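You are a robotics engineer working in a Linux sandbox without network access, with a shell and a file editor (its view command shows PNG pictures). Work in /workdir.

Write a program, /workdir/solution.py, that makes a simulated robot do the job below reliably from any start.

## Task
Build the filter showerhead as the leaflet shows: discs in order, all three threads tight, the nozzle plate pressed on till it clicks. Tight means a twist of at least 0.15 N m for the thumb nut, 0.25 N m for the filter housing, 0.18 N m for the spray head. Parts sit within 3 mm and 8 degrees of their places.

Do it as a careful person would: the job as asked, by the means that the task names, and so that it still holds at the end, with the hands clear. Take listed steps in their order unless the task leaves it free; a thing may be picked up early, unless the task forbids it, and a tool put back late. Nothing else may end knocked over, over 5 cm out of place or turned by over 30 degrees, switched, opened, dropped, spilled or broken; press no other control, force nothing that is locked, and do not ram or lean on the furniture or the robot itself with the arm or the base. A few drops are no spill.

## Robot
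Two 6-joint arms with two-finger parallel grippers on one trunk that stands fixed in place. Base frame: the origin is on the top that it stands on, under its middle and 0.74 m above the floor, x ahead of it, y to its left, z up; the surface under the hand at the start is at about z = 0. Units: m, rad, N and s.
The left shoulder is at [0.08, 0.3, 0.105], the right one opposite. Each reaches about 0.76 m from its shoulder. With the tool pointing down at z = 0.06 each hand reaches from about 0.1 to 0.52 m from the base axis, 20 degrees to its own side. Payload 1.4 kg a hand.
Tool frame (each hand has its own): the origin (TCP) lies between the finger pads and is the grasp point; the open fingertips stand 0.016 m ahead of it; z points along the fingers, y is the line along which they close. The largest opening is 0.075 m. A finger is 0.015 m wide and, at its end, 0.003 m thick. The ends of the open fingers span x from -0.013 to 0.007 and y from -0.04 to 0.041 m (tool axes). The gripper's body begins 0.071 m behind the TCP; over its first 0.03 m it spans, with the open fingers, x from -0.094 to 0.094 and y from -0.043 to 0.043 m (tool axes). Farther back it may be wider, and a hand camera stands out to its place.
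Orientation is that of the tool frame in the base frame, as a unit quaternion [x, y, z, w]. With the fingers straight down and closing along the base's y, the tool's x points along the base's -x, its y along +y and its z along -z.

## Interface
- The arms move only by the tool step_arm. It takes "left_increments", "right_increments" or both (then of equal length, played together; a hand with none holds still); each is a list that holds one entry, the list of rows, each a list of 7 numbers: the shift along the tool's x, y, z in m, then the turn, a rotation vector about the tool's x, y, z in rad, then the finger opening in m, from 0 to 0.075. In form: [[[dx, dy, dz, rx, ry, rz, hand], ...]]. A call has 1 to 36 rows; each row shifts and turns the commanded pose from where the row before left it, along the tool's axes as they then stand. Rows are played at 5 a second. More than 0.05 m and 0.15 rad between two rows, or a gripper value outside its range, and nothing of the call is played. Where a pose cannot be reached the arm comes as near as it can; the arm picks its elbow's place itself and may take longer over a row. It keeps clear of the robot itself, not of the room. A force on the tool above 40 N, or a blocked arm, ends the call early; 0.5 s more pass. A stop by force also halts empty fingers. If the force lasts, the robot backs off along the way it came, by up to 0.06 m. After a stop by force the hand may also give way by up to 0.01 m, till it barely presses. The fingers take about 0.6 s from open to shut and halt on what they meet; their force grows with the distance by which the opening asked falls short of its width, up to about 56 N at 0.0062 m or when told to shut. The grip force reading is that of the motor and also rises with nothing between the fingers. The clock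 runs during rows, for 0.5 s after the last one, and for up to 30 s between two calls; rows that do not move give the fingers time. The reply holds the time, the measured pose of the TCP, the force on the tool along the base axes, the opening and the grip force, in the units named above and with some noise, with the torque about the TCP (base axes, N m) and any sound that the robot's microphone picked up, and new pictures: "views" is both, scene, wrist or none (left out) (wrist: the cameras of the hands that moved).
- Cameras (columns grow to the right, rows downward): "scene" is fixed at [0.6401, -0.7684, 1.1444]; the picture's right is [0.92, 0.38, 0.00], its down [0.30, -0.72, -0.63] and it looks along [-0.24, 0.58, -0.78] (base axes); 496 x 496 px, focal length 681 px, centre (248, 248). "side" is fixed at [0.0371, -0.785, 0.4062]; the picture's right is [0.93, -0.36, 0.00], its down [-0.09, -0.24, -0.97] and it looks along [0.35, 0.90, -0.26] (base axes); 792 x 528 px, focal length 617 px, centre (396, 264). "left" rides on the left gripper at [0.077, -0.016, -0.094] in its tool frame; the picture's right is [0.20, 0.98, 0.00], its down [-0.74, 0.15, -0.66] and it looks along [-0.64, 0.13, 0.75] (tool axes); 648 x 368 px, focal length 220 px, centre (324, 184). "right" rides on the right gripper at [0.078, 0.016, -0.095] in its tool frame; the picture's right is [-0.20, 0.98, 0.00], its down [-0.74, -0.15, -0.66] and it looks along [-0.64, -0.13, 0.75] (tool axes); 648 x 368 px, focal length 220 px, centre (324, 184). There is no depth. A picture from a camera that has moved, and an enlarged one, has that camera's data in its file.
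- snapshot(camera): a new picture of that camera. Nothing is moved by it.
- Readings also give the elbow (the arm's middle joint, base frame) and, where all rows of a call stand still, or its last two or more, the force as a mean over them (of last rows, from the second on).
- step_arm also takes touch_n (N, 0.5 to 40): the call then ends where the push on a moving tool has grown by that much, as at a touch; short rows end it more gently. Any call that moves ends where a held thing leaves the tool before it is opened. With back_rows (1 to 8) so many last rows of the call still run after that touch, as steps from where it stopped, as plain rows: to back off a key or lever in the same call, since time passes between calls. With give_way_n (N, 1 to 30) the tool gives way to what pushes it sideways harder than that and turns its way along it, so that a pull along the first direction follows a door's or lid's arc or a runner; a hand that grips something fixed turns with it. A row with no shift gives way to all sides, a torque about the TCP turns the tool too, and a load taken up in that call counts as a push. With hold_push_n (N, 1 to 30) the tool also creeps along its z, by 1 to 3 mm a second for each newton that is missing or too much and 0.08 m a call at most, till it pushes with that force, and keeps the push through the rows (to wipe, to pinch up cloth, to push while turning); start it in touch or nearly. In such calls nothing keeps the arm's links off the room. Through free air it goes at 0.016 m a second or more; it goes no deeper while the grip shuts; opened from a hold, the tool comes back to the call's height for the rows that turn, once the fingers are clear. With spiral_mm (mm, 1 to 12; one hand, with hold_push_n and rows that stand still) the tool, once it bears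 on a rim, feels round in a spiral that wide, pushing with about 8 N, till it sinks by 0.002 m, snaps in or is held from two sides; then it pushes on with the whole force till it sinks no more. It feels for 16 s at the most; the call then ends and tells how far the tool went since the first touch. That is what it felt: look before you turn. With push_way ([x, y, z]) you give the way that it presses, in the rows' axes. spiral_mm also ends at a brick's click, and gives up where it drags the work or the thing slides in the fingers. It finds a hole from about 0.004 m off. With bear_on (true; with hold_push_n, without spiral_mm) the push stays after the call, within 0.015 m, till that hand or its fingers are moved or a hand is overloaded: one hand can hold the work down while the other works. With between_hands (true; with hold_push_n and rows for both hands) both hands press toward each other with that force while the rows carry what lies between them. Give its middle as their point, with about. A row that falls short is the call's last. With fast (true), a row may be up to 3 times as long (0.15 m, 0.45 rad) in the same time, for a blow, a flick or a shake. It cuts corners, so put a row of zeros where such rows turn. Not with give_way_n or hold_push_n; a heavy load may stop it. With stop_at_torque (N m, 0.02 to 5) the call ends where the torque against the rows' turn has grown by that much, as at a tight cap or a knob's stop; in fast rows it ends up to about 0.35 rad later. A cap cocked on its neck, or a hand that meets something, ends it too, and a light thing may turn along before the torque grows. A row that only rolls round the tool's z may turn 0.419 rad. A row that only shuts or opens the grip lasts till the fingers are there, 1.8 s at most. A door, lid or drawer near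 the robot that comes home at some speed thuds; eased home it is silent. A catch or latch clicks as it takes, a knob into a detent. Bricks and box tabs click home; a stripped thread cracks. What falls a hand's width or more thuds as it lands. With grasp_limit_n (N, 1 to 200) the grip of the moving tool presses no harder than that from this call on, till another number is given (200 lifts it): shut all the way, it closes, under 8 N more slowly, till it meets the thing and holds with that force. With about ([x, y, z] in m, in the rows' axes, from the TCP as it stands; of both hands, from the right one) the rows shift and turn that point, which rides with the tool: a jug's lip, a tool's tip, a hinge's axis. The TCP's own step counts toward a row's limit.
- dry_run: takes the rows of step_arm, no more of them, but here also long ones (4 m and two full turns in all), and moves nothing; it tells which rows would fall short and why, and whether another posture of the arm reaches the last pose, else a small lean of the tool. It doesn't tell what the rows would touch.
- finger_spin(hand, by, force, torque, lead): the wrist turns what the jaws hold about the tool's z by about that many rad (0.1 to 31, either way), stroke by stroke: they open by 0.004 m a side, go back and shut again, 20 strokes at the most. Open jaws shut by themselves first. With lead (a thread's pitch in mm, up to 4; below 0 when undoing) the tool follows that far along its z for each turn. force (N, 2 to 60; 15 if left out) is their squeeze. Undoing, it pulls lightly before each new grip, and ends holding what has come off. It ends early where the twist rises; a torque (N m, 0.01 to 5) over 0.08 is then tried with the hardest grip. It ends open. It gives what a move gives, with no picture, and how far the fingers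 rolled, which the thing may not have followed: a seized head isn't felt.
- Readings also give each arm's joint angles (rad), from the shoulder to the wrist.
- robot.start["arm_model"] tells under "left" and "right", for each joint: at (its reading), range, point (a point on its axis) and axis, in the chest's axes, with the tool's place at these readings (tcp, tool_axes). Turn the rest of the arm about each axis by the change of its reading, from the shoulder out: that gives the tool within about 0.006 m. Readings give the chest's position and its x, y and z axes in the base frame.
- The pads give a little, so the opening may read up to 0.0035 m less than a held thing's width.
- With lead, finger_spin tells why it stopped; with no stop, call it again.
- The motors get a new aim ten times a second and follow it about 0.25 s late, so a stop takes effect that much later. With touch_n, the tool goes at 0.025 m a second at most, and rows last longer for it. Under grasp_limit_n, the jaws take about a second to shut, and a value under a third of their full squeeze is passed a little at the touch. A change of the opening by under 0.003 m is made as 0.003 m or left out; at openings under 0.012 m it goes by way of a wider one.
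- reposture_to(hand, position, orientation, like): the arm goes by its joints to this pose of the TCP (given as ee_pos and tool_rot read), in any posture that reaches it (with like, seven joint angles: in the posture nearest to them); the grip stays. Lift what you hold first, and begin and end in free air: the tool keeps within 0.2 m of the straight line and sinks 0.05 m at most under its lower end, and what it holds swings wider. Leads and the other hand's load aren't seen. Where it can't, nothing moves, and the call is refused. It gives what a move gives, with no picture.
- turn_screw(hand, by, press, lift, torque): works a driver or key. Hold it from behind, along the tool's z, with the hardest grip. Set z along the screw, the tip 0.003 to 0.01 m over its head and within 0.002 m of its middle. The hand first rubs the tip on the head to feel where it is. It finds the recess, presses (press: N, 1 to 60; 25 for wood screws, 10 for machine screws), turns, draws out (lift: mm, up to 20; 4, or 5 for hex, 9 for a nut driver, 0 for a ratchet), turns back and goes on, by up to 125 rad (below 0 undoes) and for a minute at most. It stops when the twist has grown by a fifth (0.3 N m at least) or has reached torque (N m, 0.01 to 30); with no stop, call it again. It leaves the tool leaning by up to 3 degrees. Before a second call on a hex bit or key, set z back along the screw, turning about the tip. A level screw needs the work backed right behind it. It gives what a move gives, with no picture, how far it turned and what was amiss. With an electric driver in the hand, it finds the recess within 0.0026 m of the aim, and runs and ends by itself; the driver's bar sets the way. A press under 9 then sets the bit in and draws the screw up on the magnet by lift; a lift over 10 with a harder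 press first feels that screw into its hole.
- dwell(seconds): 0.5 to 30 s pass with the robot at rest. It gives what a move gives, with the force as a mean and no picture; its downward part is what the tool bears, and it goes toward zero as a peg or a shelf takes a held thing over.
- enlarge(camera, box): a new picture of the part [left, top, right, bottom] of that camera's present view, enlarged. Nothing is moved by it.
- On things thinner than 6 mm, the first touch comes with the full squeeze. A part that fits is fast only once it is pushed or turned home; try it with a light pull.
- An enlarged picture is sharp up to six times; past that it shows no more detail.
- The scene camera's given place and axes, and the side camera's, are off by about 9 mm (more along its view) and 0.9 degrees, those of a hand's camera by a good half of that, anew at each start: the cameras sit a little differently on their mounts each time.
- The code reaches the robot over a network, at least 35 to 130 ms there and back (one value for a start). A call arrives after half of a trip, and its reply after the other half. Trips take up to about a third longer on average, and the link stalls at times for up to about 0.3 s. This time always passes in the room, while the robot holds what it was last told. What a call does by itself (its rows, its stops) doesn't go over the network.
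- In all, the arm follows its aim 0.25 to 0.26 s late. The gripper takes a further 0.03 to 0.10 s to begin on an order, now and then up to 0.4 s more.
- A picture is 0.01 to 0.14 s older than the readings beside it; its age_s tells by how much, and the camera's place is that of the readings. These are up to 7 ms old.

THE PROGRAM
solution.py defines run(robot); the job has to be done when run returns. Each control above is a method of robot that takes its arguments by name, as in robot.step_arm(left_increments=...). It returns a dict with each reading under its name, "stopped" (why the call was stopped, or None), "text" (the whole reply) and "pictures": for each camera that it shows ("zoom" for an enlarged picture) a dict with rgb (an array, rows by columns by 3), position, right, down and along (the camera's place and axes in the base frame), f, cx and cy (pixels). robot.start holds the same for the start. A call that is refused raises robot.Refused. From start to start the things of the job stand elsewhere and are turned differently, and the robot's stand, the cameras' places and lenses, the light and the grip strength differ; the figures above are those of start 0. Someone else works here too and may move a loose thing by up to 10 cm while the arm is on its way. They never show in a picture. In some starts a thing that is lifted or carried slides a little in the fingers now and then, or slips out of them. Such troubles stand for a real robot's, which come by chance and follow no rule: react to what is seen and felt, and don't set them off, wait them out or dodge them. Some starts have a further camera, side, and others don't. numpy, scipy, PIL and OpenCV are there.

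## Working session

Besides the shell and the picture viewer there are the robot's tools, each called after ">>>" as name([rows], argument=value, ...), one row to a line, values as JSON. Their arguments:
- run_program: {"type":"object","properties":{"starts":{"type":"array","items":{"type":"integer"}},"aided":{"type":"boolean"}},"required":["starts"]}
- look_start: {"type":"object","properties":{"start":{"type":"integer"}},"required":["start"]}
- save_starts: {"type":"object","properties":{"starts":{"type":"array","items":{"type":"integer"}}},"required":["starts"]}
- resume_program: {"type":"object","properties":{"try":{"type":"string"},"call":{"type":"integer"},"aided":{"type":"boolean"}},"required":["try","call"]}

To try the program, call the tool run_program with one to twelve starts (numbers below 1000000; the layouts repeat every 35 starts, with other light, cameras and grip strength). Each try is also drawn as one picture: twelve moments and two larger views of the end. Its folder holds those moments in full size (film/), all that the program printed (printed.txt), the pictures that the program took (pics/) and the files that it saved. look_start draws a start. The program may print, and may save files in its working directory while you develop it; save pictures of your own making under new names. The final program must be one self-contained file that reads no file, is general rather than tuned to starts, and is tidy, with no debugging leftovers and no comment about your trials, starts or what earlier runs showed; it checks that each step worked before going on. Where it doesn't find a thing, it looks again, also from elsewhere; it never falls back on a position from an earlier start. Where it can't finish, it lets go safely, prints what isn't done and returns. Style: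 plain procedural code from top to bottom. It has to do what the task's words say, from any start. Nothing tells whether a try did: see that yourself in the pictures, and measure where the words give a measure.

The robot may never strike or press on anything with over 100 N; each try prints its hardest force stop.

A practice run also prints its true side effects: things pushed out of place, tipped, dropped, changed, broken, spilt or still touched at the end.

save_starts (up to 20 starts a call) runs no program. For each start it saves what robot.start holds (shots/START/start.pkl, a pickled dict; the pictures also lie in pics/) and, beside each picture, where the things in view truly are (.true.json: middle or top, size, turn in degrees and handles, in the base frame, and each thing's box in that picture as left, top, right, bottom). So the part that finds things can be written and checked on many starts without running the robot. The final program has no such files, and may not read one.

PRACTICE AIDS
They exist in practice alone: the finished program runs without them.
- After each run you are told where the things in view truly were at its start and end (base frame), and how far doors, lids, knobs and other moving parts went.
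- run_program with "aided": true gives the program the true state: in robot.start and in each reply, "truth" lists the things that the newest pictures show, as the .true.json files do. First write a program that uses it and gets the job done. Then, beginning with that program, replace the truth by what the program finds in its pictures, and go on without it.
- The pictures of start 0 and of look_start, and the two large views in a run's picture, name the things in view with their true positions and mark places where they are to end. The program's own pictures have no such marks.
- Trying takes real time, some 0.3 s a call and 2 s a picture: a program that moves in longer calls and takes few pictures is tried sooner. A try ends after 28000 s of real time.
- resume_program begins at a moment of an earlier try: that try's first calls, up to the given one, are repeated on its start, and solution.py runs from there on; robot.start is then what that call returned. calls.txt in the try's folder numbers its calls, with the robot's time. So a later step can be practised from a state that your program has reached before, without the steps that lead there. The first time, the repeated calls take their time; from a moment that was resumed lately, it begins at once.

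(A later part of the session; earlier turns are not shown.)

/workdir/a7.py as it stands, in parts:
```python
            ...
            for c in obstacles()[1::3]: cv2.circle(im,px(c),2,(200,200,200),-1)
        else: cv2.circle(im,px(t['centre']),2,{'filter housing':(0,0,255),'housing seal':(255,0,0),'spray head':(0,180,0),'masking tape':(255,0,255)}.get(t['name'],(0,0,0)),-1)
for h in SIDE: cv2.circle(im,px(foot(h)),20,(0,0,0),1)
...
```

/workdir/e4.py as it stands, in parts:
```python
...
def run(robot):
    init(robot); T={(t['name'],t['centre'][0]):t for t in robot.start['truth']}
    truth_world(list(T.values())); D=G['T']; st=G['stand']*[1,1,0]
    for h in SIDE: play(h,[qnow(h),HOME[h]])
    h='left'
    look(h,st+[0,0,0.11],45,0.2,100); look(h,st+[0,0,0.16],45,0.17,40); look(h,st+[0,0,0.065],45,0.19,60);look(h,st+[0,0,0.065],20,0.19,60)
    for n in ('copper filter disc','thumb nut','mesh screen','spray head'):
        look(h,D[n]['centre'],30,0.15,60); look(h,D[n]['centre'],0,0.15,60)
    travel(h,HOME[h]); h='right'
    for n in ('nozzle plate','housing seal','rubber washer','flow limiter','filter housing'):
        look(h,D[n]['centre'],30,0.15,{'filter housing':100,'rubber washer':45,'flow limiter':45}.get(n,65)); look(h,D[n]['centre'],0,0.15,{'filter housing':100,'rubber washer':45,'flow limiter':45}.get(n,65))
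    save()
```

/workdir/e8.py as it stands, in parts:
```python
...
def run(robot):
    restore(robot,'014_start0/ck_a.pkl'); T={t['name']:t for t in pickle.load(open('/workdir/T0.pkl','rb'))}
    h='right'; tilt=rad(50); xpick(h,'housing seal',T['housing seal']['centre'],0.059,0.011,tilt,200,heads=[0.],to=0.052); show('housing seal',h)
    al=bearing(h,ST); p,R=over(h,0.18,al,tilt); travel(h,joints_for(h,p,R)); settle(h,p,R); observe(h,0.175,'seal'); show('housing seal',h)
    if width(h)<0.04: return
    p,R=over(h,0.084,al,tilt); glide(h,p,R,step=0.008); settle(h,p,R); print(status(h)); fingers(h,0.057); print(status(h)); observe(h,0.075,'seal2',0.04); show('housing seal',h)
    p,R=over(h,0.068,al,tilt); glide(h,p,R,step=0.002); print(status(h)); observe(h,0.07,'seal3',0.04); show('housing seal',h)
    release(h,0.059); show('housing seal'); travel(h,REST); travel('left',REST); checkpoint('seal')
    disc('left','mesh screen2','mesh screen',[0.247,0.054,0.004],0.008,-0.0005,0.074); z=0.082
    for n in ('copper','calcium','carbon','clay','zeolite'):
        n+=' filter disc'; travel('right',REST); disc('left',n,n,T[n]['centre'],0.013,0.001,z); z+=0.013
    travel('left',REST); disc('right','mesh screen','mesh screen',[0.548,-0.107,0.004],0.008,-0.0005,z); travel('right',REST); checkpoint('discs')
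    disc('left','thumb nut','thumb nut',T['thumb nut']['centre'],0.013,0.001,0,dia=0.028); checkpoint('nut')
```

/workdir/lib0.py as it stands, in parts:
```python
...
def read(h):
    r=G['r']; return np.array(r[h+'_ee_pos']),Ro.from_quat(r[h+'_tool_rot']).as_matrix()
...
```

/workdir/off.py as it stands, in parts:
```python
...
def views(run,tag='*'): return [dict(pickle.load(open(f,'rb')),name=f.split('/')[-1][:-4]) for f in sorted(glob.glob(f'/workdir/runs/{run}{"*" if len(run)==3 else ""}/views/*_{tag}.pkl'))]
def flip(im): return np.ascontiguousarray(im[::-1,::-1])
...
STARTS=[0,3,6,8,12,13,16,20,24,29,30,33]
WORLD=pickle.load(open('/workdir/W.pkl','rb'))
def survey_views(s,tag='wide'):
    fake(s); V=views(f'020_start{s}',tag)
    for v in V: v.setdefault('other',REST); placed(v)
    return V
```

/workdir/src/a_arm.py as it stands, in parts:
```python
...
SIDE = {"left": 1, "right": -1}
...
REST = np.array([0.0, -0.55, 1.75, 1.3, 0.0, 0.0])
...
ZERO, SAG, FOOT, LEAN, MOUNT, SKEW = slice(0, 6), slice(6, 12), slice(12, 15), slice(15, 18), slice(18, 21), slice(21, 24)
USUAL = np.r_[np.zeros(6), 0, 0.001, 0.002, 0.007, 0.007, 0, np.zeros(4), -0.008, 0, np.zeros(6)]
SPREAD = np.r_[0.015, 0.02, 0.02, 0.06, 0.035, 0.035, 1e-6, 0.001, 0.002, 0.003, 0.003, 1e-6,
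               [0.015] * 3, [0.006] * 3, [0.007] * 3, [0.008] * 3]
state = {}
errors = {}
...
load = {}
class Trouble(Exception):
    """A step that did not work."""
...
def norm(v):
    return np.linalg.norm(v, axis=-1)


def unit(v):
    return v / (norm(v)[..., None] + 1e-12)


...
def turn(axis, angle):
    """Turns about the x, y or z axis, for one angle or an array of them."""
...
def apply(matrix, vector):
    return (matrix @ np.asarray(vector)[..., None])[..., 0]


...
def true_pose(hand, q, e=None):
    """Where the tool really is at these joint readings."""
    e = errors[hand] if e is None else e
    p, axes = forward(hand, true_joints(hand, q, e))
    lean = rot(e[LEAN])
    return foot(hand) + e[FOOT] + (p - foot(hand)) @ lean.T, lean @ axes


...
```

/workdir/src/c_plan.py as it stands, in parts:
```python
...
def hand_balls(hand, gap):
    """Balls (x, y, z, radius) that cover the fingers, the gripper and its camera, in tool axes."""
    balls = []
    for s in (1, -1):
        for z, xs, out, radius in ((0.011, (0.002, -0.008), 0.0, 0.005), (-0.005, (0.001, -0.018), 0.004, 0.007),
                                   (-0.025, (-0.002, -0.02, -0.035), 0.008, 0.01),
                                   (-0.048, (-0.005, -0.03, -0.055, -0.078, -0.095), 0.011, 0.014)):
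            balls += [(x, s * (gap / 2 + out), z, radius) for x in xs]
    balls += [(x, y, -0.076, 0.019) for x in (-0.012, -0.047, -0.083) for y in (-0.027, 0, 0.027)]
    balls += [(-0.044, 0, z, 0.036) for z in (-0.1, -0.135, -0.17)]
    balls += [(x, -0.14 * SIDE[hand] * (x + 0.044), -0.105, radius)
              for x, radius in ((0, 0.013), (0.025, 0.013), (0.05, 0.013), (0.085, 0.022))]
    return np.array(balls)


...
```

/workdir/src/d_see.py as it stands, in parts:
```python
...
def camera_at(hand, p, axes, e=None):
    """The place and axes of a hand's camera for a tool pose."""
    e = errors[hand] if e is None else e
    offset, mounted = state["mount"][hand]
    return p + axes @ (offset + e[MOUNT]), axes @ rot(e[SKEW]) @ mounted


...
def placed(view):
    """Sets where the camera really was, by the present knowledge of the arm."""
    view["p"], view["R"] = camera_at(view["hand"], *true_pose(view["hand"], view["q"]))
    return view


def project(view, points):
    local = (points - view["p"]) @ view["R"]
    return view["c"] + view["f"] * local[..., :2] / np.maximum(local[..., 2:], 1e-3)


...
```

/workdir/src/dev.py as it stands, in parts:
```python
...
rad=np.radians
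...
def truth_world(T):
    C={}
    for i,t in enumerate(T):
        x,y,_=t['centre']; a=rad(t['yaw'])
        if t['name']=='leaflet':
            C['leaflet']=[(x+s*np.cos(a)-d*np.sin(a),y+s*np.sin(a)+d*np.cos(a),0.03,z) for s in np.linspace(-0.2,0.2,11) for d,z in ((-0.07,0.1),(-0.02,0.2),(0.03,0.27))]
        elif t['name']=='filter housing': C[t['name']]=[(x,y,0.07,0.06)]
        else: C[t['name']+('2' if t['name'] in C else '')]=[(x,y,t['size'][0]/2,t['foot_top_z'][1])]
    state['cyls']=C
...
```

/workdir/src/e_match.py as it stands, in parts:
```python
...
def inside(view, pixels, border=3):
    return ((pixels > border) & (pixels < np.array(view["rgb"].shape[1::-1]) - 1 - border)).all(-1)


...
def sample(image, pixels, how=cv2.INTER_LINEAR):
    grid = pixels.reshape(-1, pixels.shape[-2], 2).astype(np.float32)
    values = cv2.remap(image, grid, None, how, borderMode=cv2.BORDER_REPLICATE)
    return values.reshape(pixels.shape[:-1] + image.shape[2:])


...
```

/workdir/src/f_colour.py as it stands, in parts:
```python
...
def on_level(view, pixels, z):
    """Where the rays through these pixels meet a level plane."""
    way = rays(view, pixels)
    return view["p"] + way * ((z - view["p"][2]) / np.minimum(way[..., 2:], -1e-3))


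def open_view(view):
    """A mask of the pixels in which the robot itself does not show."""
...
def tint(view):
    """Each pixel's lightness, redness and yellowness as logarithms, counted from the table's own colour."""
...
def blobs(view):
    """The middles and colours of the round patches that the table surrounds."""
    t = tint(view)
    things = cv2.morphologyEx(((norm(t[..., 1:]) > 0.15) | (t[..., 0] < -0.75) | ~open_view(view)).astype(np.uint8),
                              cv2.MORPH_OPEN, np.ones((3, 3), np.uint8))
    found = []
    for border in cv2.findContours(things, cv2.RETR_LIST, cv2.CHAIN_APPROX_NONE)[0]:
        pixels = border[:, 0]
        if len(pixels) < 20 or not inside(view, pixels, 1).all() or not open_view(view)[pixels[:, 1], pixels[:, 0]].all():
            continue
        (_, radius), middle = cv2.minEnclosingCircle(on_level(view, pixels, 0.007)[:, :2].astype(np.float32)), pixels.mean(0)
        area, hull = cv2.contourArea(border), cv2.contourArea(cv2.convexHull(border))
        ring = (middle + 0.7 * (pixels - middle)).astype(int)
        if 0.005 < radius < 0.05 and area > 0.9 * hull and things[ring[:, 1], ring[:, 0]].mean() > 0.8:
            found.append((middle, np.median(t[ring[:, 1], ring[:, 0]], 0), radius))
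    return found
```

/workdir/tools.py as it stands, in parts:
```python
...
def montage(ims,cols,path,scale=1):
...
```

View /workdir/m.png

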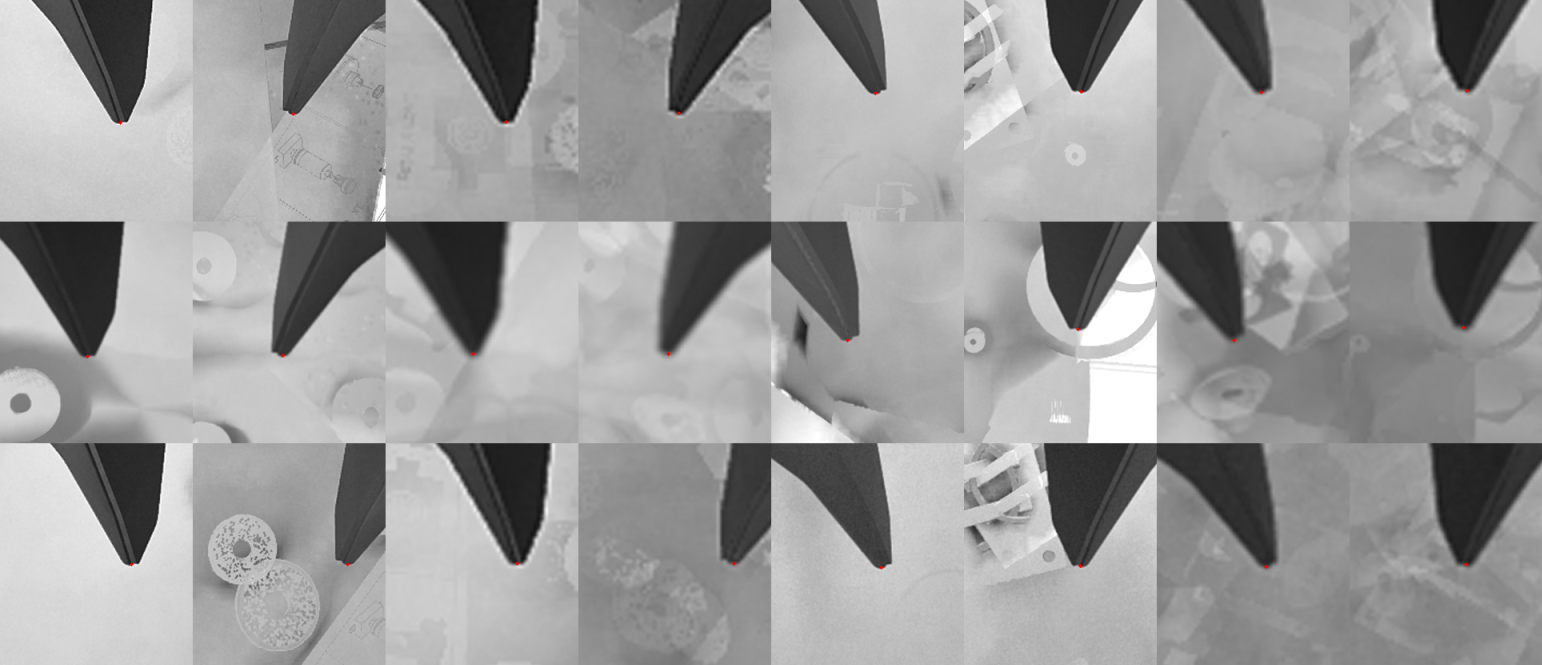

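```bash
cd /workdir
cat > src/g_calib.py <<'E'


# ---------------------------------------------------------------- learning how the arms really stand

def tip_corners(gap):
    return np.array([[0.007, s * (gap / 2 + 0.001), 0.016] for s in (1, -1)])


def find_tips(views):
    """The pixels of the two fingertips, which stay in place while the background changes."""
    greys = [view["rgb"].mean(-1, dtype=np.float32) for view in views]
    grey = np.median([image / np.percentile(image, 70) for image in greys], 0).astype(np.float32)
    p, axes = true_pose(views[0]["hand"], views[0]["q"])
    tips = []
    for guess in project(views[0], p + tip_corners(views[0]["gap"]) @ axes.T):
        grid = guess + np.stack(np.meshgrid(np.arange(-28, 28, 0.2), np.arange(-28, 36, 0.2)), -1)
        patch = sample(grey, grid, cv2.INTER_CUBIC)
        dark = patch < (np.percentile(patch[-30:], 12) + np.median(patch[:60])) / 2
        labels = cv2.connectedComponents(dark.astype(np.uint8))[1]
        finger = labels == np.bincount(labels[-1], minlength=2)[1:].argmax() + 1
        top = (finger.sum(1) > 6).argmax()
        tips.append([grid[top:top + 9][finger[top:top + 9]][:, 0].mean(), grid[top, 0, 1] - 0.3])
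    state["tips", views[0]["hand"]] = views[0], np.array(tips)


def calibrate(views, misses, extra=0, scale=1.0):
    """Finds the arms' errors, and further unknowns, that make the misses seen from these views least."""
    hands = np.array([view["hand"] for view in views])
    q = np.array([view["q"] for view in views])

    def total(x):
        p, axes, rest = np.zeros((len(q), 3)), np.zeros((len(q), 3, 3)), [x[:48]]
        for hand, e in zip(SIDE, USUAL + SPREAD * x[:48].reshape(2, 24)):
            p[hands == hand], axes[hands == hand] = camera_at(hand, *true_pose(hand, q[hands == hand], e), e)
            view, tips = state["tips", hand]
            offset, mounted = camera_at(hand, np.zeros(3), np.eye(3), e)
            rest.append(4 * (project(dict(view, p=offset, R=mounted), tip_corners(view["gap"])) - tips).ravel())
        miss = misses(p, axes, x[48:])
        return np.concatenate([np.sign(miss) * scale * np.sqrt(np.log1p((miss / scale) ** 2)), *rest])

    first = np.concatenate([(errors[hand] - USUAL) / SPREAD for hand in SIDE] + [np.zeros(extra)])
    x = least_squares(total, first, max_nfev=8).x
    errors.update(zip(SIDE, USUAL + SPREAD * x[:48].reshape(2, 24)))
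    for view in views:
        placed(view)
    return x[48:]


def calibrate_roughly(views):
    """Makes the views agree on where the coloured patches lie, whatever they are."""
    spots = [(i, np.r_[(pixel - view["c"]) / view["f"], 1], colour) for i, view in enumerate(views) for pixel, colour in blobs(view)]
    if len(spots) < 10:
        raise Trouble("too little is seen on the table")
    index, ways, colours = (np.array(column) for column in zip(*spots))
    a, b = np.nonzero((index[:, None] < index) & (norm((colours[:, None] - colours) * [0.4, 1, 1]) < 0.25))

    def apart(p, axes, _):
        way = apply(axes[index], ways)
        far = (0.01 - p[index, 2:]) / np.minimum(way[:, 2:], -0.1)
        ground = (p[index] + far * way)[:, :2]
        return ((ground[a] - ground[b]) / 0.003).ravel()

    for reach in (0.1, 0.04, 0.015):
        gaps = apart(*(np.array([view[key] for view in views]) for key in "pR"), None).reshape(-1, 2)
        a, b = (ends[norm(gaps) * 0.003 < reach] for ends in (a, b))
        calibrate(views, apart, scale=reach / 0.015)
E
sed -i 's/found.append((middle, np.median(t\[ring\[:, 1\], ring\[:, 0\]\], 0), radius))/found.append((middle, np.median(t[ring[:, 1], ring[:, 0]], 0)))/' src/f_colour.py
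cat > t.py <<'E'
from off import *
import time
out={}
for s in STARTS:
    t0=time.time(); V=survey_views(s)
    for h in SIDE: find_tips([v for v in V if v['hand']==h])
    calibrate(V,lambda p,a,x:np.zeros(1))
    calibrate_roughly(V)
    T=np.array([t['centre'][:2] for t in WORLD[s%35] if t['size'][2]<0.015 and t['centre'][2]<0.01])
    G=np.array([on_level(v,u,0.01)[:2] for v in V for u,c in blobs(v)])
    off=np.zeros(2)
    for r in (0.04,0.015,0.008):
        d=G[:,None]-T-off; k=norm(d).argmin(1); d=d[np.arange(len(G)),k]; ok=norm(d)<r; off+=np.median(d[ok],0)
    print(s,len(G),ok.sum(),'off',(off*1000).round(1),'rms',(np.sqrt((d[ok]**2).mean(0))*1000).round(1),'z',[np.round((errors[h]-USUAL)/SPREAD,1)[[3,4,5,12,13,14,18,19,20]] for h in SIDE],round(time.time()-t0,1))
    out[s]=dict(errors),off
pickle.dump(out,open('rough.pkl','wb'))
E
python3 t.py
```

```text
0 77 59 off [-1.2  2. ] rms [2.1 1.9] z [array([-1.3, -1.4,  0.3, -1.1, -0.2,  1.1,  1.1,  0.1, -1.2]), array([1.4, 0.7, 0. , 1.1, 0.2, 0.2, 0.8, 0.6, 0.9])] 1.3
3 58 7 off [-11.6 -16. ] rms [1.6 1.9] z [array([ 0.4,  1.6, -2.3,  1.1,  1.2,  0. ,  5.8, -1.1, -4.8]), array([ 0.9,  1. , -0.2, -1.1, -1.2,  0.3, -0.7, -0.7,  1.5])] 1.3
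6 76 53 off [-4.5 -0.7] rms [1.5 1.4] z [array([ 0.4,  1. ,  0. , -0.2,  0.3,  0.5,  0.7,  0.1,  1.4]), array([ 0.7,  0.2,  0.8,  0.2, -0.3,  0.4,  1.4,  0.2, -1.3])] 1.3
8 66 49 off [-18.2   5.5] rms [2.3 2.4] z [array([ 1.2, -1.2,  1.8, -0.2, -0.1,  0.3, -0.7,  1.1,  1.2]), array([ 1. , -0.3, -0.9,  0.2,  0.1,  0.6, -0.2,  0.1,  0.9])] 1.2
12 88 63 off [8.4 5.7] rms [2.  2.6] z [array([-0.1, -0.1, -0.1,  0.1,  0.5,  0.5,  0.3, -0. ,  1.3]), array([-0.5, -0.5,  1.7, -0.1, -0.5,  0.9,  0.1, -0. ,  1.1])] 1.3
13 73 59 off [8.  2.5] rms [1.4 2. ] z [array([ 0.6, -0. ,  0.3,  0.9,  0.1,  0.9, -0.1,  0.7,  1. ]), array([-1.4,  0.2, -0.4, -0.9, -0.1,  1.3, -1.2, -1. ,  0.9])] 1.3
16 75 48 off [9.7 2.2] rms [1.9 2.4] z [array([-0.4, -0.2,  0.1, -0.1, -0.1,  0.8,  0.1, -0.2, -0.4]), array([-0.1, -0.1, -0.9,  0.1,  0.1,  0.4, -0.3, -0.2,  1.2])] 1.2
20 79 57 off [-9.2  0.1] rms [1.3 1.8] z [array([1.1, 0.5, 0.7, 0.2, 0.1, 0.3, 0.2, 0.9, 0.5]), array([ 0.3, -0.2, -2. , -0.2, -0.1,  0.3, -0.1,  0.5, -0.1])] 1.3
24 55 32 off [6.1 5.3] rms [1.8 3.6] z [array([-0.2,  0.2, -0.5,  0.3,  0.5,  0.9, -0.1,  0.5,  1.1]), array([-0.3,  1.1,  0.5, -0.3, -0.5,  0.7,  0.6, -0. ,  0.2])] 1.3
29 64 48 off [6.7 8. ] rms [2.7 1.9] z [array([-0.7, -0.5, -0.1, -0.6,  0.4,  0.6, -0.4,  0. ,  0.9]), array([-0.2, -1.4, -0.3,  0.6, -0.4,  0.9, -0.7,  0.2,  0.9])] 1.2
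30 66 48 off [10.  -1.6] rms [2.8 2.4] z [array([-0.5,  0.9, -0.4,  0.2,  0.5,  0.8, -0.4, -0.3, -0.1]), array([-0.5,  0.4, -1.1, -0.2, -0.5,  0.9,  1.1, -0.1,  0.5])] 1.2
33 75 47 off [5.9 2.4] rms [1.9 3. ] z [array([-0.6,  0.6,  0.1, -0.1,  0.5,  1.2,  0.1,  0.4, -0.3]), array([-0.3, -0.9,  0.2,  0.1, -0.5,  1.2,  0.3,  0.3,  0.2])] 1.2
```

```bash
cd /workdir && cat > t.py <<'E'
from off import *
ims=[]
for s in (3,24):
  V=survey_views(s)
  for h in SIDE:
    W=[v for v in V if v['hand']==h]; find_tips(W)
    g=np.median([v['rgb'] for v in W],0).astype(np.uint8).copy()
    for u in state['tips',h][1]: cv2.circle(g,tuple(u.astype(int)),2,(255,0,0),-1)
    ims.append(flip(g))
montage(ims,2,'m.png',0.8)
E
python3 t.py
```

```text
(no output)
```

View /workdir/m.png

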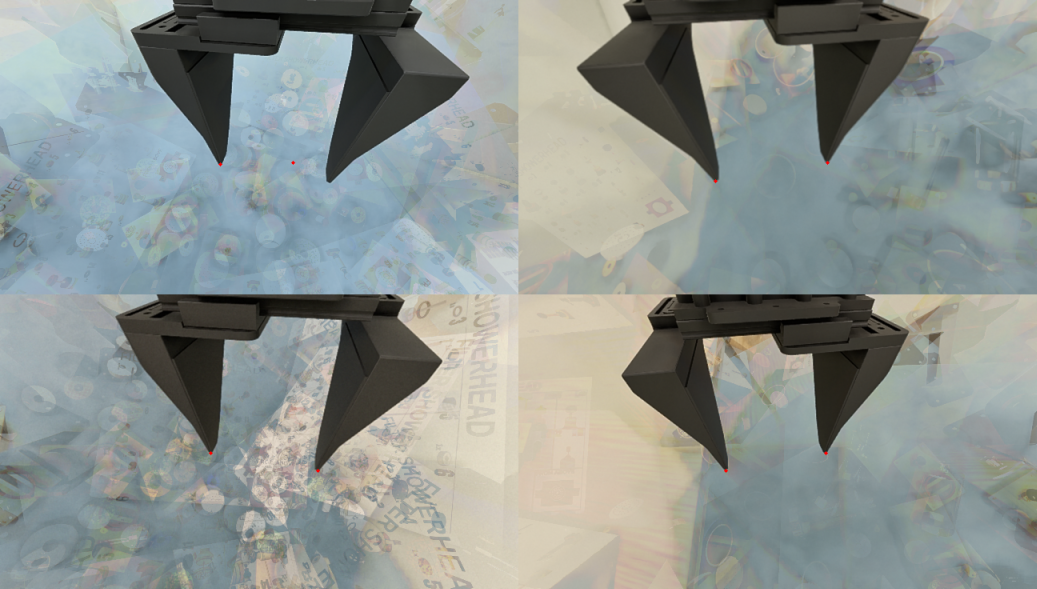

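```bash
cd /workdir && python3 - <<'E'
s=open('src/g_calib.py').read()
a=s.index('def find_tips'); b=s.index('def calibrate(')
s=s[:a]+'''def find_tips(views):
    """The pixels of the two fingertips, which stay in place while the background changes."""
    grey = np.median([view["rgb"].mean(-1, dtype=np.float32) for view in views], 0).astype(np.float32)
    fine = cv2.resize(grey, None, fx=5, fy=5, interpolation=cv2.INTER_CUBIC)
    dark = fine < (np.percentile(grey, 10) + np.percentile(grey, 50)) / 2
    labels = cv2.connectedComponents(dark.astype(np.uint8))[1]
    rows, columns = np.nonzero(labels == np.bincount(labels[dark]).argmax())
    p, axes = true_pose(views[0]["hand"], views[0]["q"])
    guesses = project(views[0], p + tip_corners(views[0]["gap"]) @ axes.T)[:, 0]
    tips = []
    for guess in guesses:
        side = (columns / 5 - guesses.mean()) * (guess - guesses.mean()) > 0
        top = np.sort(rows[side])[12]
        tips.append([columns[side & (rows < top + 9)].mean() / 5 - 0.4, top / 5 - 0.7])
    state["tips", views[0]["hand"]] = views[0], np.array(tips)


'''+s[b:]
open('src/g_calib.py','w').write(s)
E
cat > t.py <<'E'
from off import *
ims=[]; out={}
for s in STARTS:
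    V=survey_views(s)
    for h in SIDE: find_tips([v for v in V if v['hand']==h])
    calibrate(V,lambda p,a,x:np.zeros(1))
    calibrate_roughly(V)
    T=np.array([t['centre'][:2] for t in WORLD[s%35] if t['size'][2]<0.015 and t['centre'][2]<0.01])
    G=np.array([on_level(v,u,0.01)[:2] for v in V for u,c in blobs(v)])
    off=np.zeros(2)
    for r in (0.04,0.015,0.008):
        d=G[:,None]-T-off; k=norm(d).argmin(1); d=d[np.arange(len(G)),k]; ok=norm(d)<r; off+=np.median(d[ok],0)
    print(s,len(G),ok.sum(),'off',(off*1000).round(1),'rms',(np.sqrt((d[ok]**2).mean(0))*1000).round(1),[np.round(errors[h][MOUNT]*1000,1) for h in SIDE])
    out[s]=dict(errors),off
    if s in (3,24):
      for h in SIDE:
        W=[v for v in V if v['hand']==h]
        g=np.median([v['rgb'] for v in W],0).astype(np.uint8).copy()
        for u in state['tips',h][1]: cv2.circle(g,tuple(u.astype(int)),2,(255,0,0),-1)
        cv2.drawContours(g,cv2.findContours(open_view(W[6]).astype(np.uint8),cv2.RETR_LIST,1)[0],-1,(0,255,0))
        ims.append(flip(g))
pickle.dump(out,open('rough.pkl','wb'))
montage(ims,2,'m.png',0.8)
E
python3 t.py
```

```text
0 77 59 off [-1.2  2. ] rms [2.1 1.9] [array([ 7.9,  1. , -8.2]), array([5.3, 4. , 6.2])]
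3 69 51 off [-8.5 -0.8] rms [2.4 1.8] [array([-3.8, 11.7,  7.1]), array([-3.7, -4.2, 11.7])]
6 76 53 off [-4.6 -0.7] rms [1.5 1.4] [array([5. , 0.6, 9.8]), array([ 9.8,  1. , -9.5])]
8 65 49 off [-17.3   5.4] rms [2.1 2.4] [array([-4.6,  7.4,  8.3]), array([-1.5,  0.7,  6.4])]
12 88 63 off [8.3 5.7] rms [2.  2.6] [array([ 2.4, -0.1,  9.4]), array([ 0.6, -0.1,  7.3])]
13 73 59 off [8.1 2.5] rms [1.4 2.1] [array([-0.4,  4.6,  7. ]), array([-8.2, -7.2,  6.1])]
16 76 48 off [9.5 2.1] rms [1.9 2.3] [array([ 0.5, -1.6, -3. ]), array([-2.5, -1.2,  8. ])]
20 80 58 off [-8.6  0.6] rms [1.6 2.2] [array([1.3, 6.5, 3.2]), array([-0.8,  3.3, -1.3])]
24 55 32 off [6.  5.1] rms [1.7 3.5] [array([-1. ,  3.8,  8. ]), array([ 4.4, -0.3,  1.3])]
29 64 48 off [6.8 8.1] rms [2.7 1.9] [array([-3. ,  0.3,  6.2]), array([-4.6,  1.1,  6.4])]
30 66 48 off [10.  -1.5] rms [2.9 2.4] [array([-2.9, -2. , -0.4]), array([ 7.4, -0.5,  3.4])]
33 75 46 off [6.  2.1] rms [1.9 2.9] [array([ 0.5,  2.7, -2.2]), array([1.9, 2.1, 1. ])]
```

View /workdir/m.png

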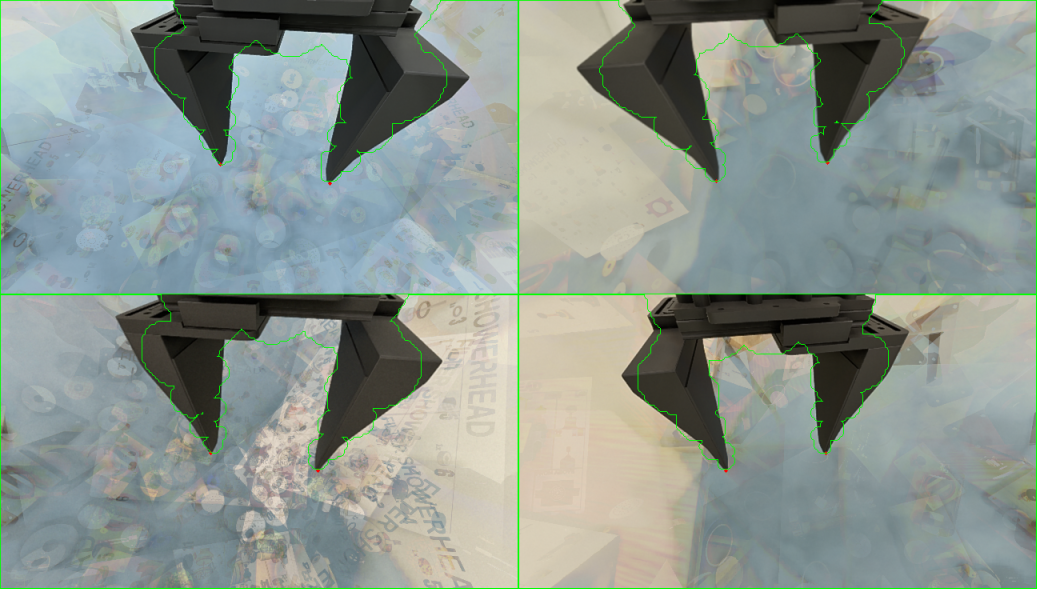

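```bash
cd /workdir && python3 - <<'E'
s=open('src/c_plan.py').read()
s=s.replace("""            balls += [(x, s * (gap / 2 + out), z, radius) for x in xs]
""","""            balls += [(x, s * (gap / 2 + out), z, radius) for x in xs]
        balls += [(0.002, s * (gap / 2 + out), z, radius) for out, z, radius in ((0.003, 0.002, 0.006), (0.006, -0.014, 0.008), (0.013, -0.036, 0.01), (0.019, -0.05, 0.011), (0.01, -0.064, 0.011))]
""")
open('src/c_plan.py','w').write(s)
s=open('off.py').read()
s+='''
def rough_views(s):
    V=survey_views(s); e,off=pickle.load(open('/workdir/rough.pkl','rb'))[s]; errors.update(e)
    for h in SIDE: find_tips([v for v in V if v['hand']==h])
    for v in V: placed(v)
    return V,[dict(t,centre=np.array(t['centre'])+[*off,0]) for t in WORLD[s%35]]
'''
open('off.py','w').write(s)
E
cat > t.py <<'E'
from off import *
FACE={'housing seal':(0.0275,0.002),'mesh screen':(0.015,0.004),'flow limiter':(0.0035,0.008),'rubber washer':(0.0085,0.002),'thumb nut':(0.01,0.0065),'spray head':(0.012,0.031),'nozzle plate':(0.024,0.0065)}
D={}; ims=[]
a=np.linspace(0,2*np.pi,24,endpoint=False); C=np.c_[np.cos(a),np.sin(a),0*a]
for s in STARTS:
    V,T=rough_views(s)
    for t in T:
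        n=t['name']
        if n in('leaflet','filter housing','painters tape') or 'tape' in n: continue
        r,z=FACE.get(n,(0.015,0.0065))
        for v in V:
            u=project(v,t['centre']+[0,0,z]+r*C); w=project(v,t['centre']*[1,1,0]+(t['size'][0]/2+0.02)*C)
            if not inside(v,np.vstack([u,w])).all() or not sample(open_view(v).astype(np.uint8),u,0).all() or unit(v['p']-t['centre'])[2]<0.5: continue
            c=np.median(sample(tint(v),u),0); g=np.percentile(sample(tint(v),w)[:,0],60)
            D.setdefault(n,[]).append([s,*c,c[0]-g])
for n,d in D.items():
    d=np.array(d); print(f'{n:22s}',len(d),np.percentile(d[:,1:],[5,50,95],axis=0).T.round(2).tolist())
import itertools
im=np.full((600,1300,3),255,np.uint8)
cols=dict(zip(D,[(255,0,0),(120,120,120),(200,180,0),(0,200,200),(0,0,0),(255,120,0),(0,170,0),(255,0,255),(90,60,30),(0,0,255),(150,0,150),(150,200,255)]))
for k,(n,d) in enumerate(D.items()):
    cv2.putText(im,n,(5,15+15*k),0,0.45,cols[n])
    for _,l,r,y,rel in d:
        cv2.circle(im,(int(350+r*250),int(400-y*250)),2,cols[n],-1); cv2.circle(im,(int(1050+rel*160),int(400-(y+r)*160)),2,cols[n],-1)
cv2.imwrite('m.png',im[...,::-1])
E
python3 t.py
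```

```text
housing seal           56 [[-0.62, -0.45, -0.24], [0.4, 0.65, 0.91], [0.33, 0.39, 0.41], [-0.58, -0.42, -0.14]]
mesh screen            155 [[0.04, 0.18, 0.36], [0.12, 0.15, 0.18], [0.08, 0.09, 0.12], [0.1, 0.17, 0.25]]
copper filter disc     67 [[-0.12, -0.01, 0.2], [0.25, 0.3, 0.34], [0.56, 0.74, 0.8], [-0.03, 0.01, 0.08]]
calcium filter disc    65 [[0.34, 0.42, 0.52], [0.11, 0.15, 0.17], [0.08, 0.1, 0.12], [0.27, 0.38, 0.49]]
carbon filter disc     78 [[-1.31, -1.05, -0.57], [0.14, 0.18, 0.22], [0.08, 0.11, 0.14], [-1.24, -1.01, -0.66]]
clay filter disc       67 [[-0.25, -0.13, 0.06], [0.42, 0.56, 0.69], [0.41, 0.53, 0.6], [-0.24, -0.11, -0.07]]
zeolite filter disc    66 [[-0.12, 0.12, 0.33], [-0.07, -0.02, 0.03], [0.2, 0.25, 0.32], [0.03, 0.11, 0.48]]
flow limiter           85 [[-0.55, -0.1, 0.17], [0.16, 0.23, 0.29], [0.32, 0.72, 0.94], [-0.53, -0.04, 0.23]]
rubber washer          59 [[-0.93, -0.43, -0.05], [0.28, 0.32, 0.34], [0.34, 0.38, 0.41], [-0.96, -0.55, -0.25]]
thumb nut              81 [[-0.58, -0.34, -0.13], [-0.37, -0.31, -0.08], [-0.45, -0.41, -0.3], [-0.51, -0.33, -0.16]]
spray head             81 [[-0.15, 0.13, 0.26], [0.13, 0.14, 0.17], [0.08, 0.1, 0.12], [0.02, 0.18, 0.36]]
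nozzle plate           69 [[0.32, 0.41, 0.54], [0.11, 0.16, 0.17], [0.09, 0.1, 0.11], [0.22, 0.42, 0.53]]
```

View /workdir/m.png

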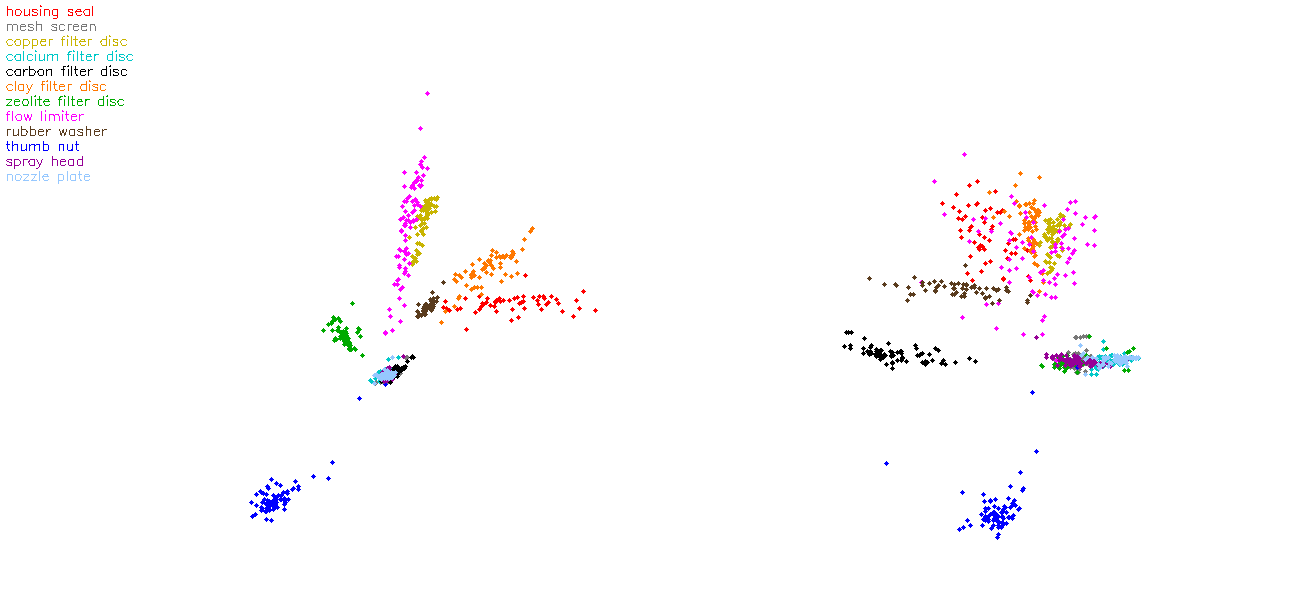

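```bash
cd /workdir && cat > t.py <<'E'
from off import *
V=pickle.load(open('V13.pkl','rb')); print(type(V),len(V)); 
v=V[0] if isinstance(V,list) else list(V.values())[0]; print(v.keys() if isinstance(v,dict) else type(v))
if isinstance(V,dict): print(list(V))
else: print([x.get('name') for x in V])
E
python3 t.py; ls runs/013*/ runs/013*/views | head -50
```

```text
<class 'list'> 13
dict_keys(['p', 'R', 'f', 'c', 'img', 'rgb'])
[None, None, None, None, None, None, None, None, None, None, None, None, None]
runs/013_start0/:
calls.txt
film
film.png
pics
printed.txt
solution.pyls: cannot access 'runs/013*/views': No such file or directory
```

```bash
cd /workdir && cat > t.py <<'E'
from off import *
V=pickle.load(open('V13.pkl','rb'))
montage([flip(v['rgb']) for v in V[:12]],3,'m.png',0.8)
E
python3 t.py
```

```text
(no output)
```

View /workdir/m.png

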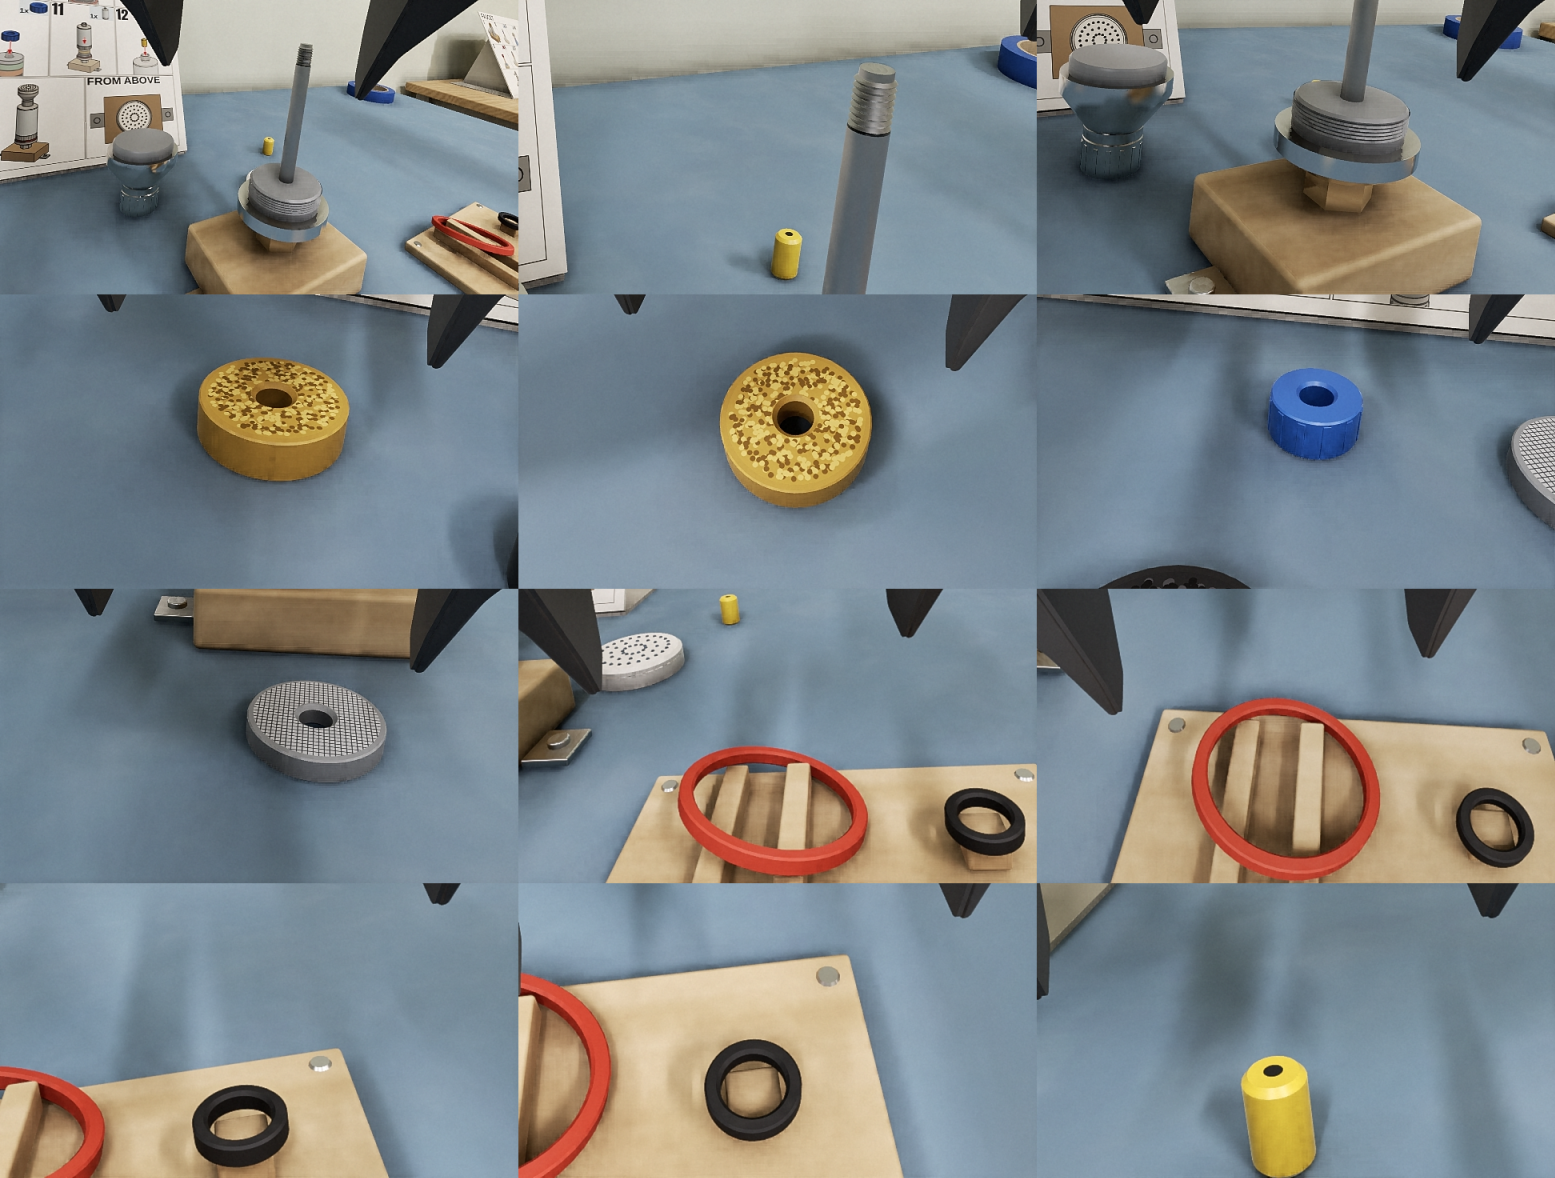

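```bash
cd /workdir && cat > t.py <<'E'
from off import *
ims=[]
def flat(v,c,yaw,z,rx,ry,s=0.0004):
    x,y=np.meshgrid(np.arange(-rx,rx,s),np.arange(ry,-ry,-s)); P=np.stack([x,y,0*x],-1)@turn(2,yaw).T+[c[0],c[1],z]
    im=cv2.remap(v['rgb'],project(v,P).astype(np.float32),None,2); k=int(0.01/s+.5); im[::k,::4]=255; im[::4,::k]=255; im[int(ry/s),::2]=(255,0,0); im[::2,int(rx/s)]=(255,0,0); return im
for s in STARTS:
    V,T=rough_views(s); Z=[placed(dict(v,other=REST)) for v in views(f'020_start{s}','tips')]
    t=[t for t in T if t['name']=='filter housing'][0]
    sc=lambda v,c,r: inside(v,project(v,c+r*np.array([[1,1,0],[1,-1,0],[-1,1,0],[-1,-1,0]]))).all()*unit(v['p']-c)[2]**4*v['f']/norm(v['p']-c)*sample(open_view(v).astype(np.float32),project(v,c+r*np.random.uniform(-1,1,(50,3))*[1,1,0])).mean()**3
    v=max(V+Z,key=lambda v:sc(v,t['centre'],0.045))
    if len(ims)<18: ims.append(flat(v,t['centre'],rad(t['yaw']),0.029,0.1,0.06))
    se,wa=[[t['centre'] for t in T if t['name']==n][0] for n in('housing seal','rubber washer')]
    v=max(V+Z,key=lambda v:sc(v,se,0.045)); a=np.arctan2(*(wa-se)[1::-1])
    if s in(0,3,6,8,12,13):
        ims.append(flat(v,se,a,0.008,0.1,0.06))
        st=se+turn(2,rad(-45*(s in(3,6,8))))@[0.075,0.17,0]; v=max(V+Z,key=lambda v:sc(v,st,0.045)); ims.append(flat(v,st,a,0.03,0.1,0.06))
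montage(ims[:15],3,'m.png')
print([(np.round(t['centre'],2).tolist(),t['size']) for w in WORLD for t in w if 'tape' in t['name']][:12])
print(min(norm(np.array(t['centre'][:2])-u['centre'][:2]) for w in WORLD for t in w if 'tape' in t['name'] for u in w if u is not t and u['name']!='leaflet'))
E
python3 t.py
```

```text
Traceback (most recent call last):
  File "/workdir/t.py", line 12, in <module>
    se,wa=[[t['centre'] for t in T if t['name']==n][0] for n in('housing seal','rubber washer')]
           ~~~~~~~~~~~~~~~~~~~~~~~~~~~~~~~~~~~~~~~~^^^
IndexError: list index out of range
```

```bash
cd /workdir && python3 - <<'E'
s=open('t.py').read()
s=s.replace("    se,wa=","    if not any(t['name']=='rubber washer' for t in T) or not any(t['name']=='housing seal' for t in T): continue\n    se,wa=").replace("    t=[t for t in T if t['name']=='filter housing'][0]","    t=([t for t in T if t['name']=='filter housing']+T)[0]")
open('t.py','w').write(s)
E
python3 t.py
```

```text
[([0.63, -0.61, 0.01], [0.112, 0.112, 0.025]), ([0.26, -0.49, 0.01], [0.112, 0.112, 0.025]), ([0.68, -0.56, 0.01], [0.112, 0.112, 0.025]), ([0.19, -0.56, 0.01], [0.112, 0.112, 0.025]), ([0.68, -0.56, 0.01], [0.112, 0.112, 0.025]), ([0.23, -0.52, 0.01], [0.112, 0.112, 0.025]), ([0.73, -0.51, 0.01], [0.112, 0.112, 0.025]), ([0.12, -0.56, 0.01], [0.112, 0.112, 0.025]), ([0.73, -0.51, 0.01], [0.112, 0.112, 0.025]), ([0.73, -0.51, 0.01], [0.112, 0.112, 0.025]), ([0.68, -0.56, 0.01], [0.112, 0.112, 0.025]), ([0.73, -0.51, 0.01], [0.112, 0.112, 0.025])]
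0.2108885961829137
```

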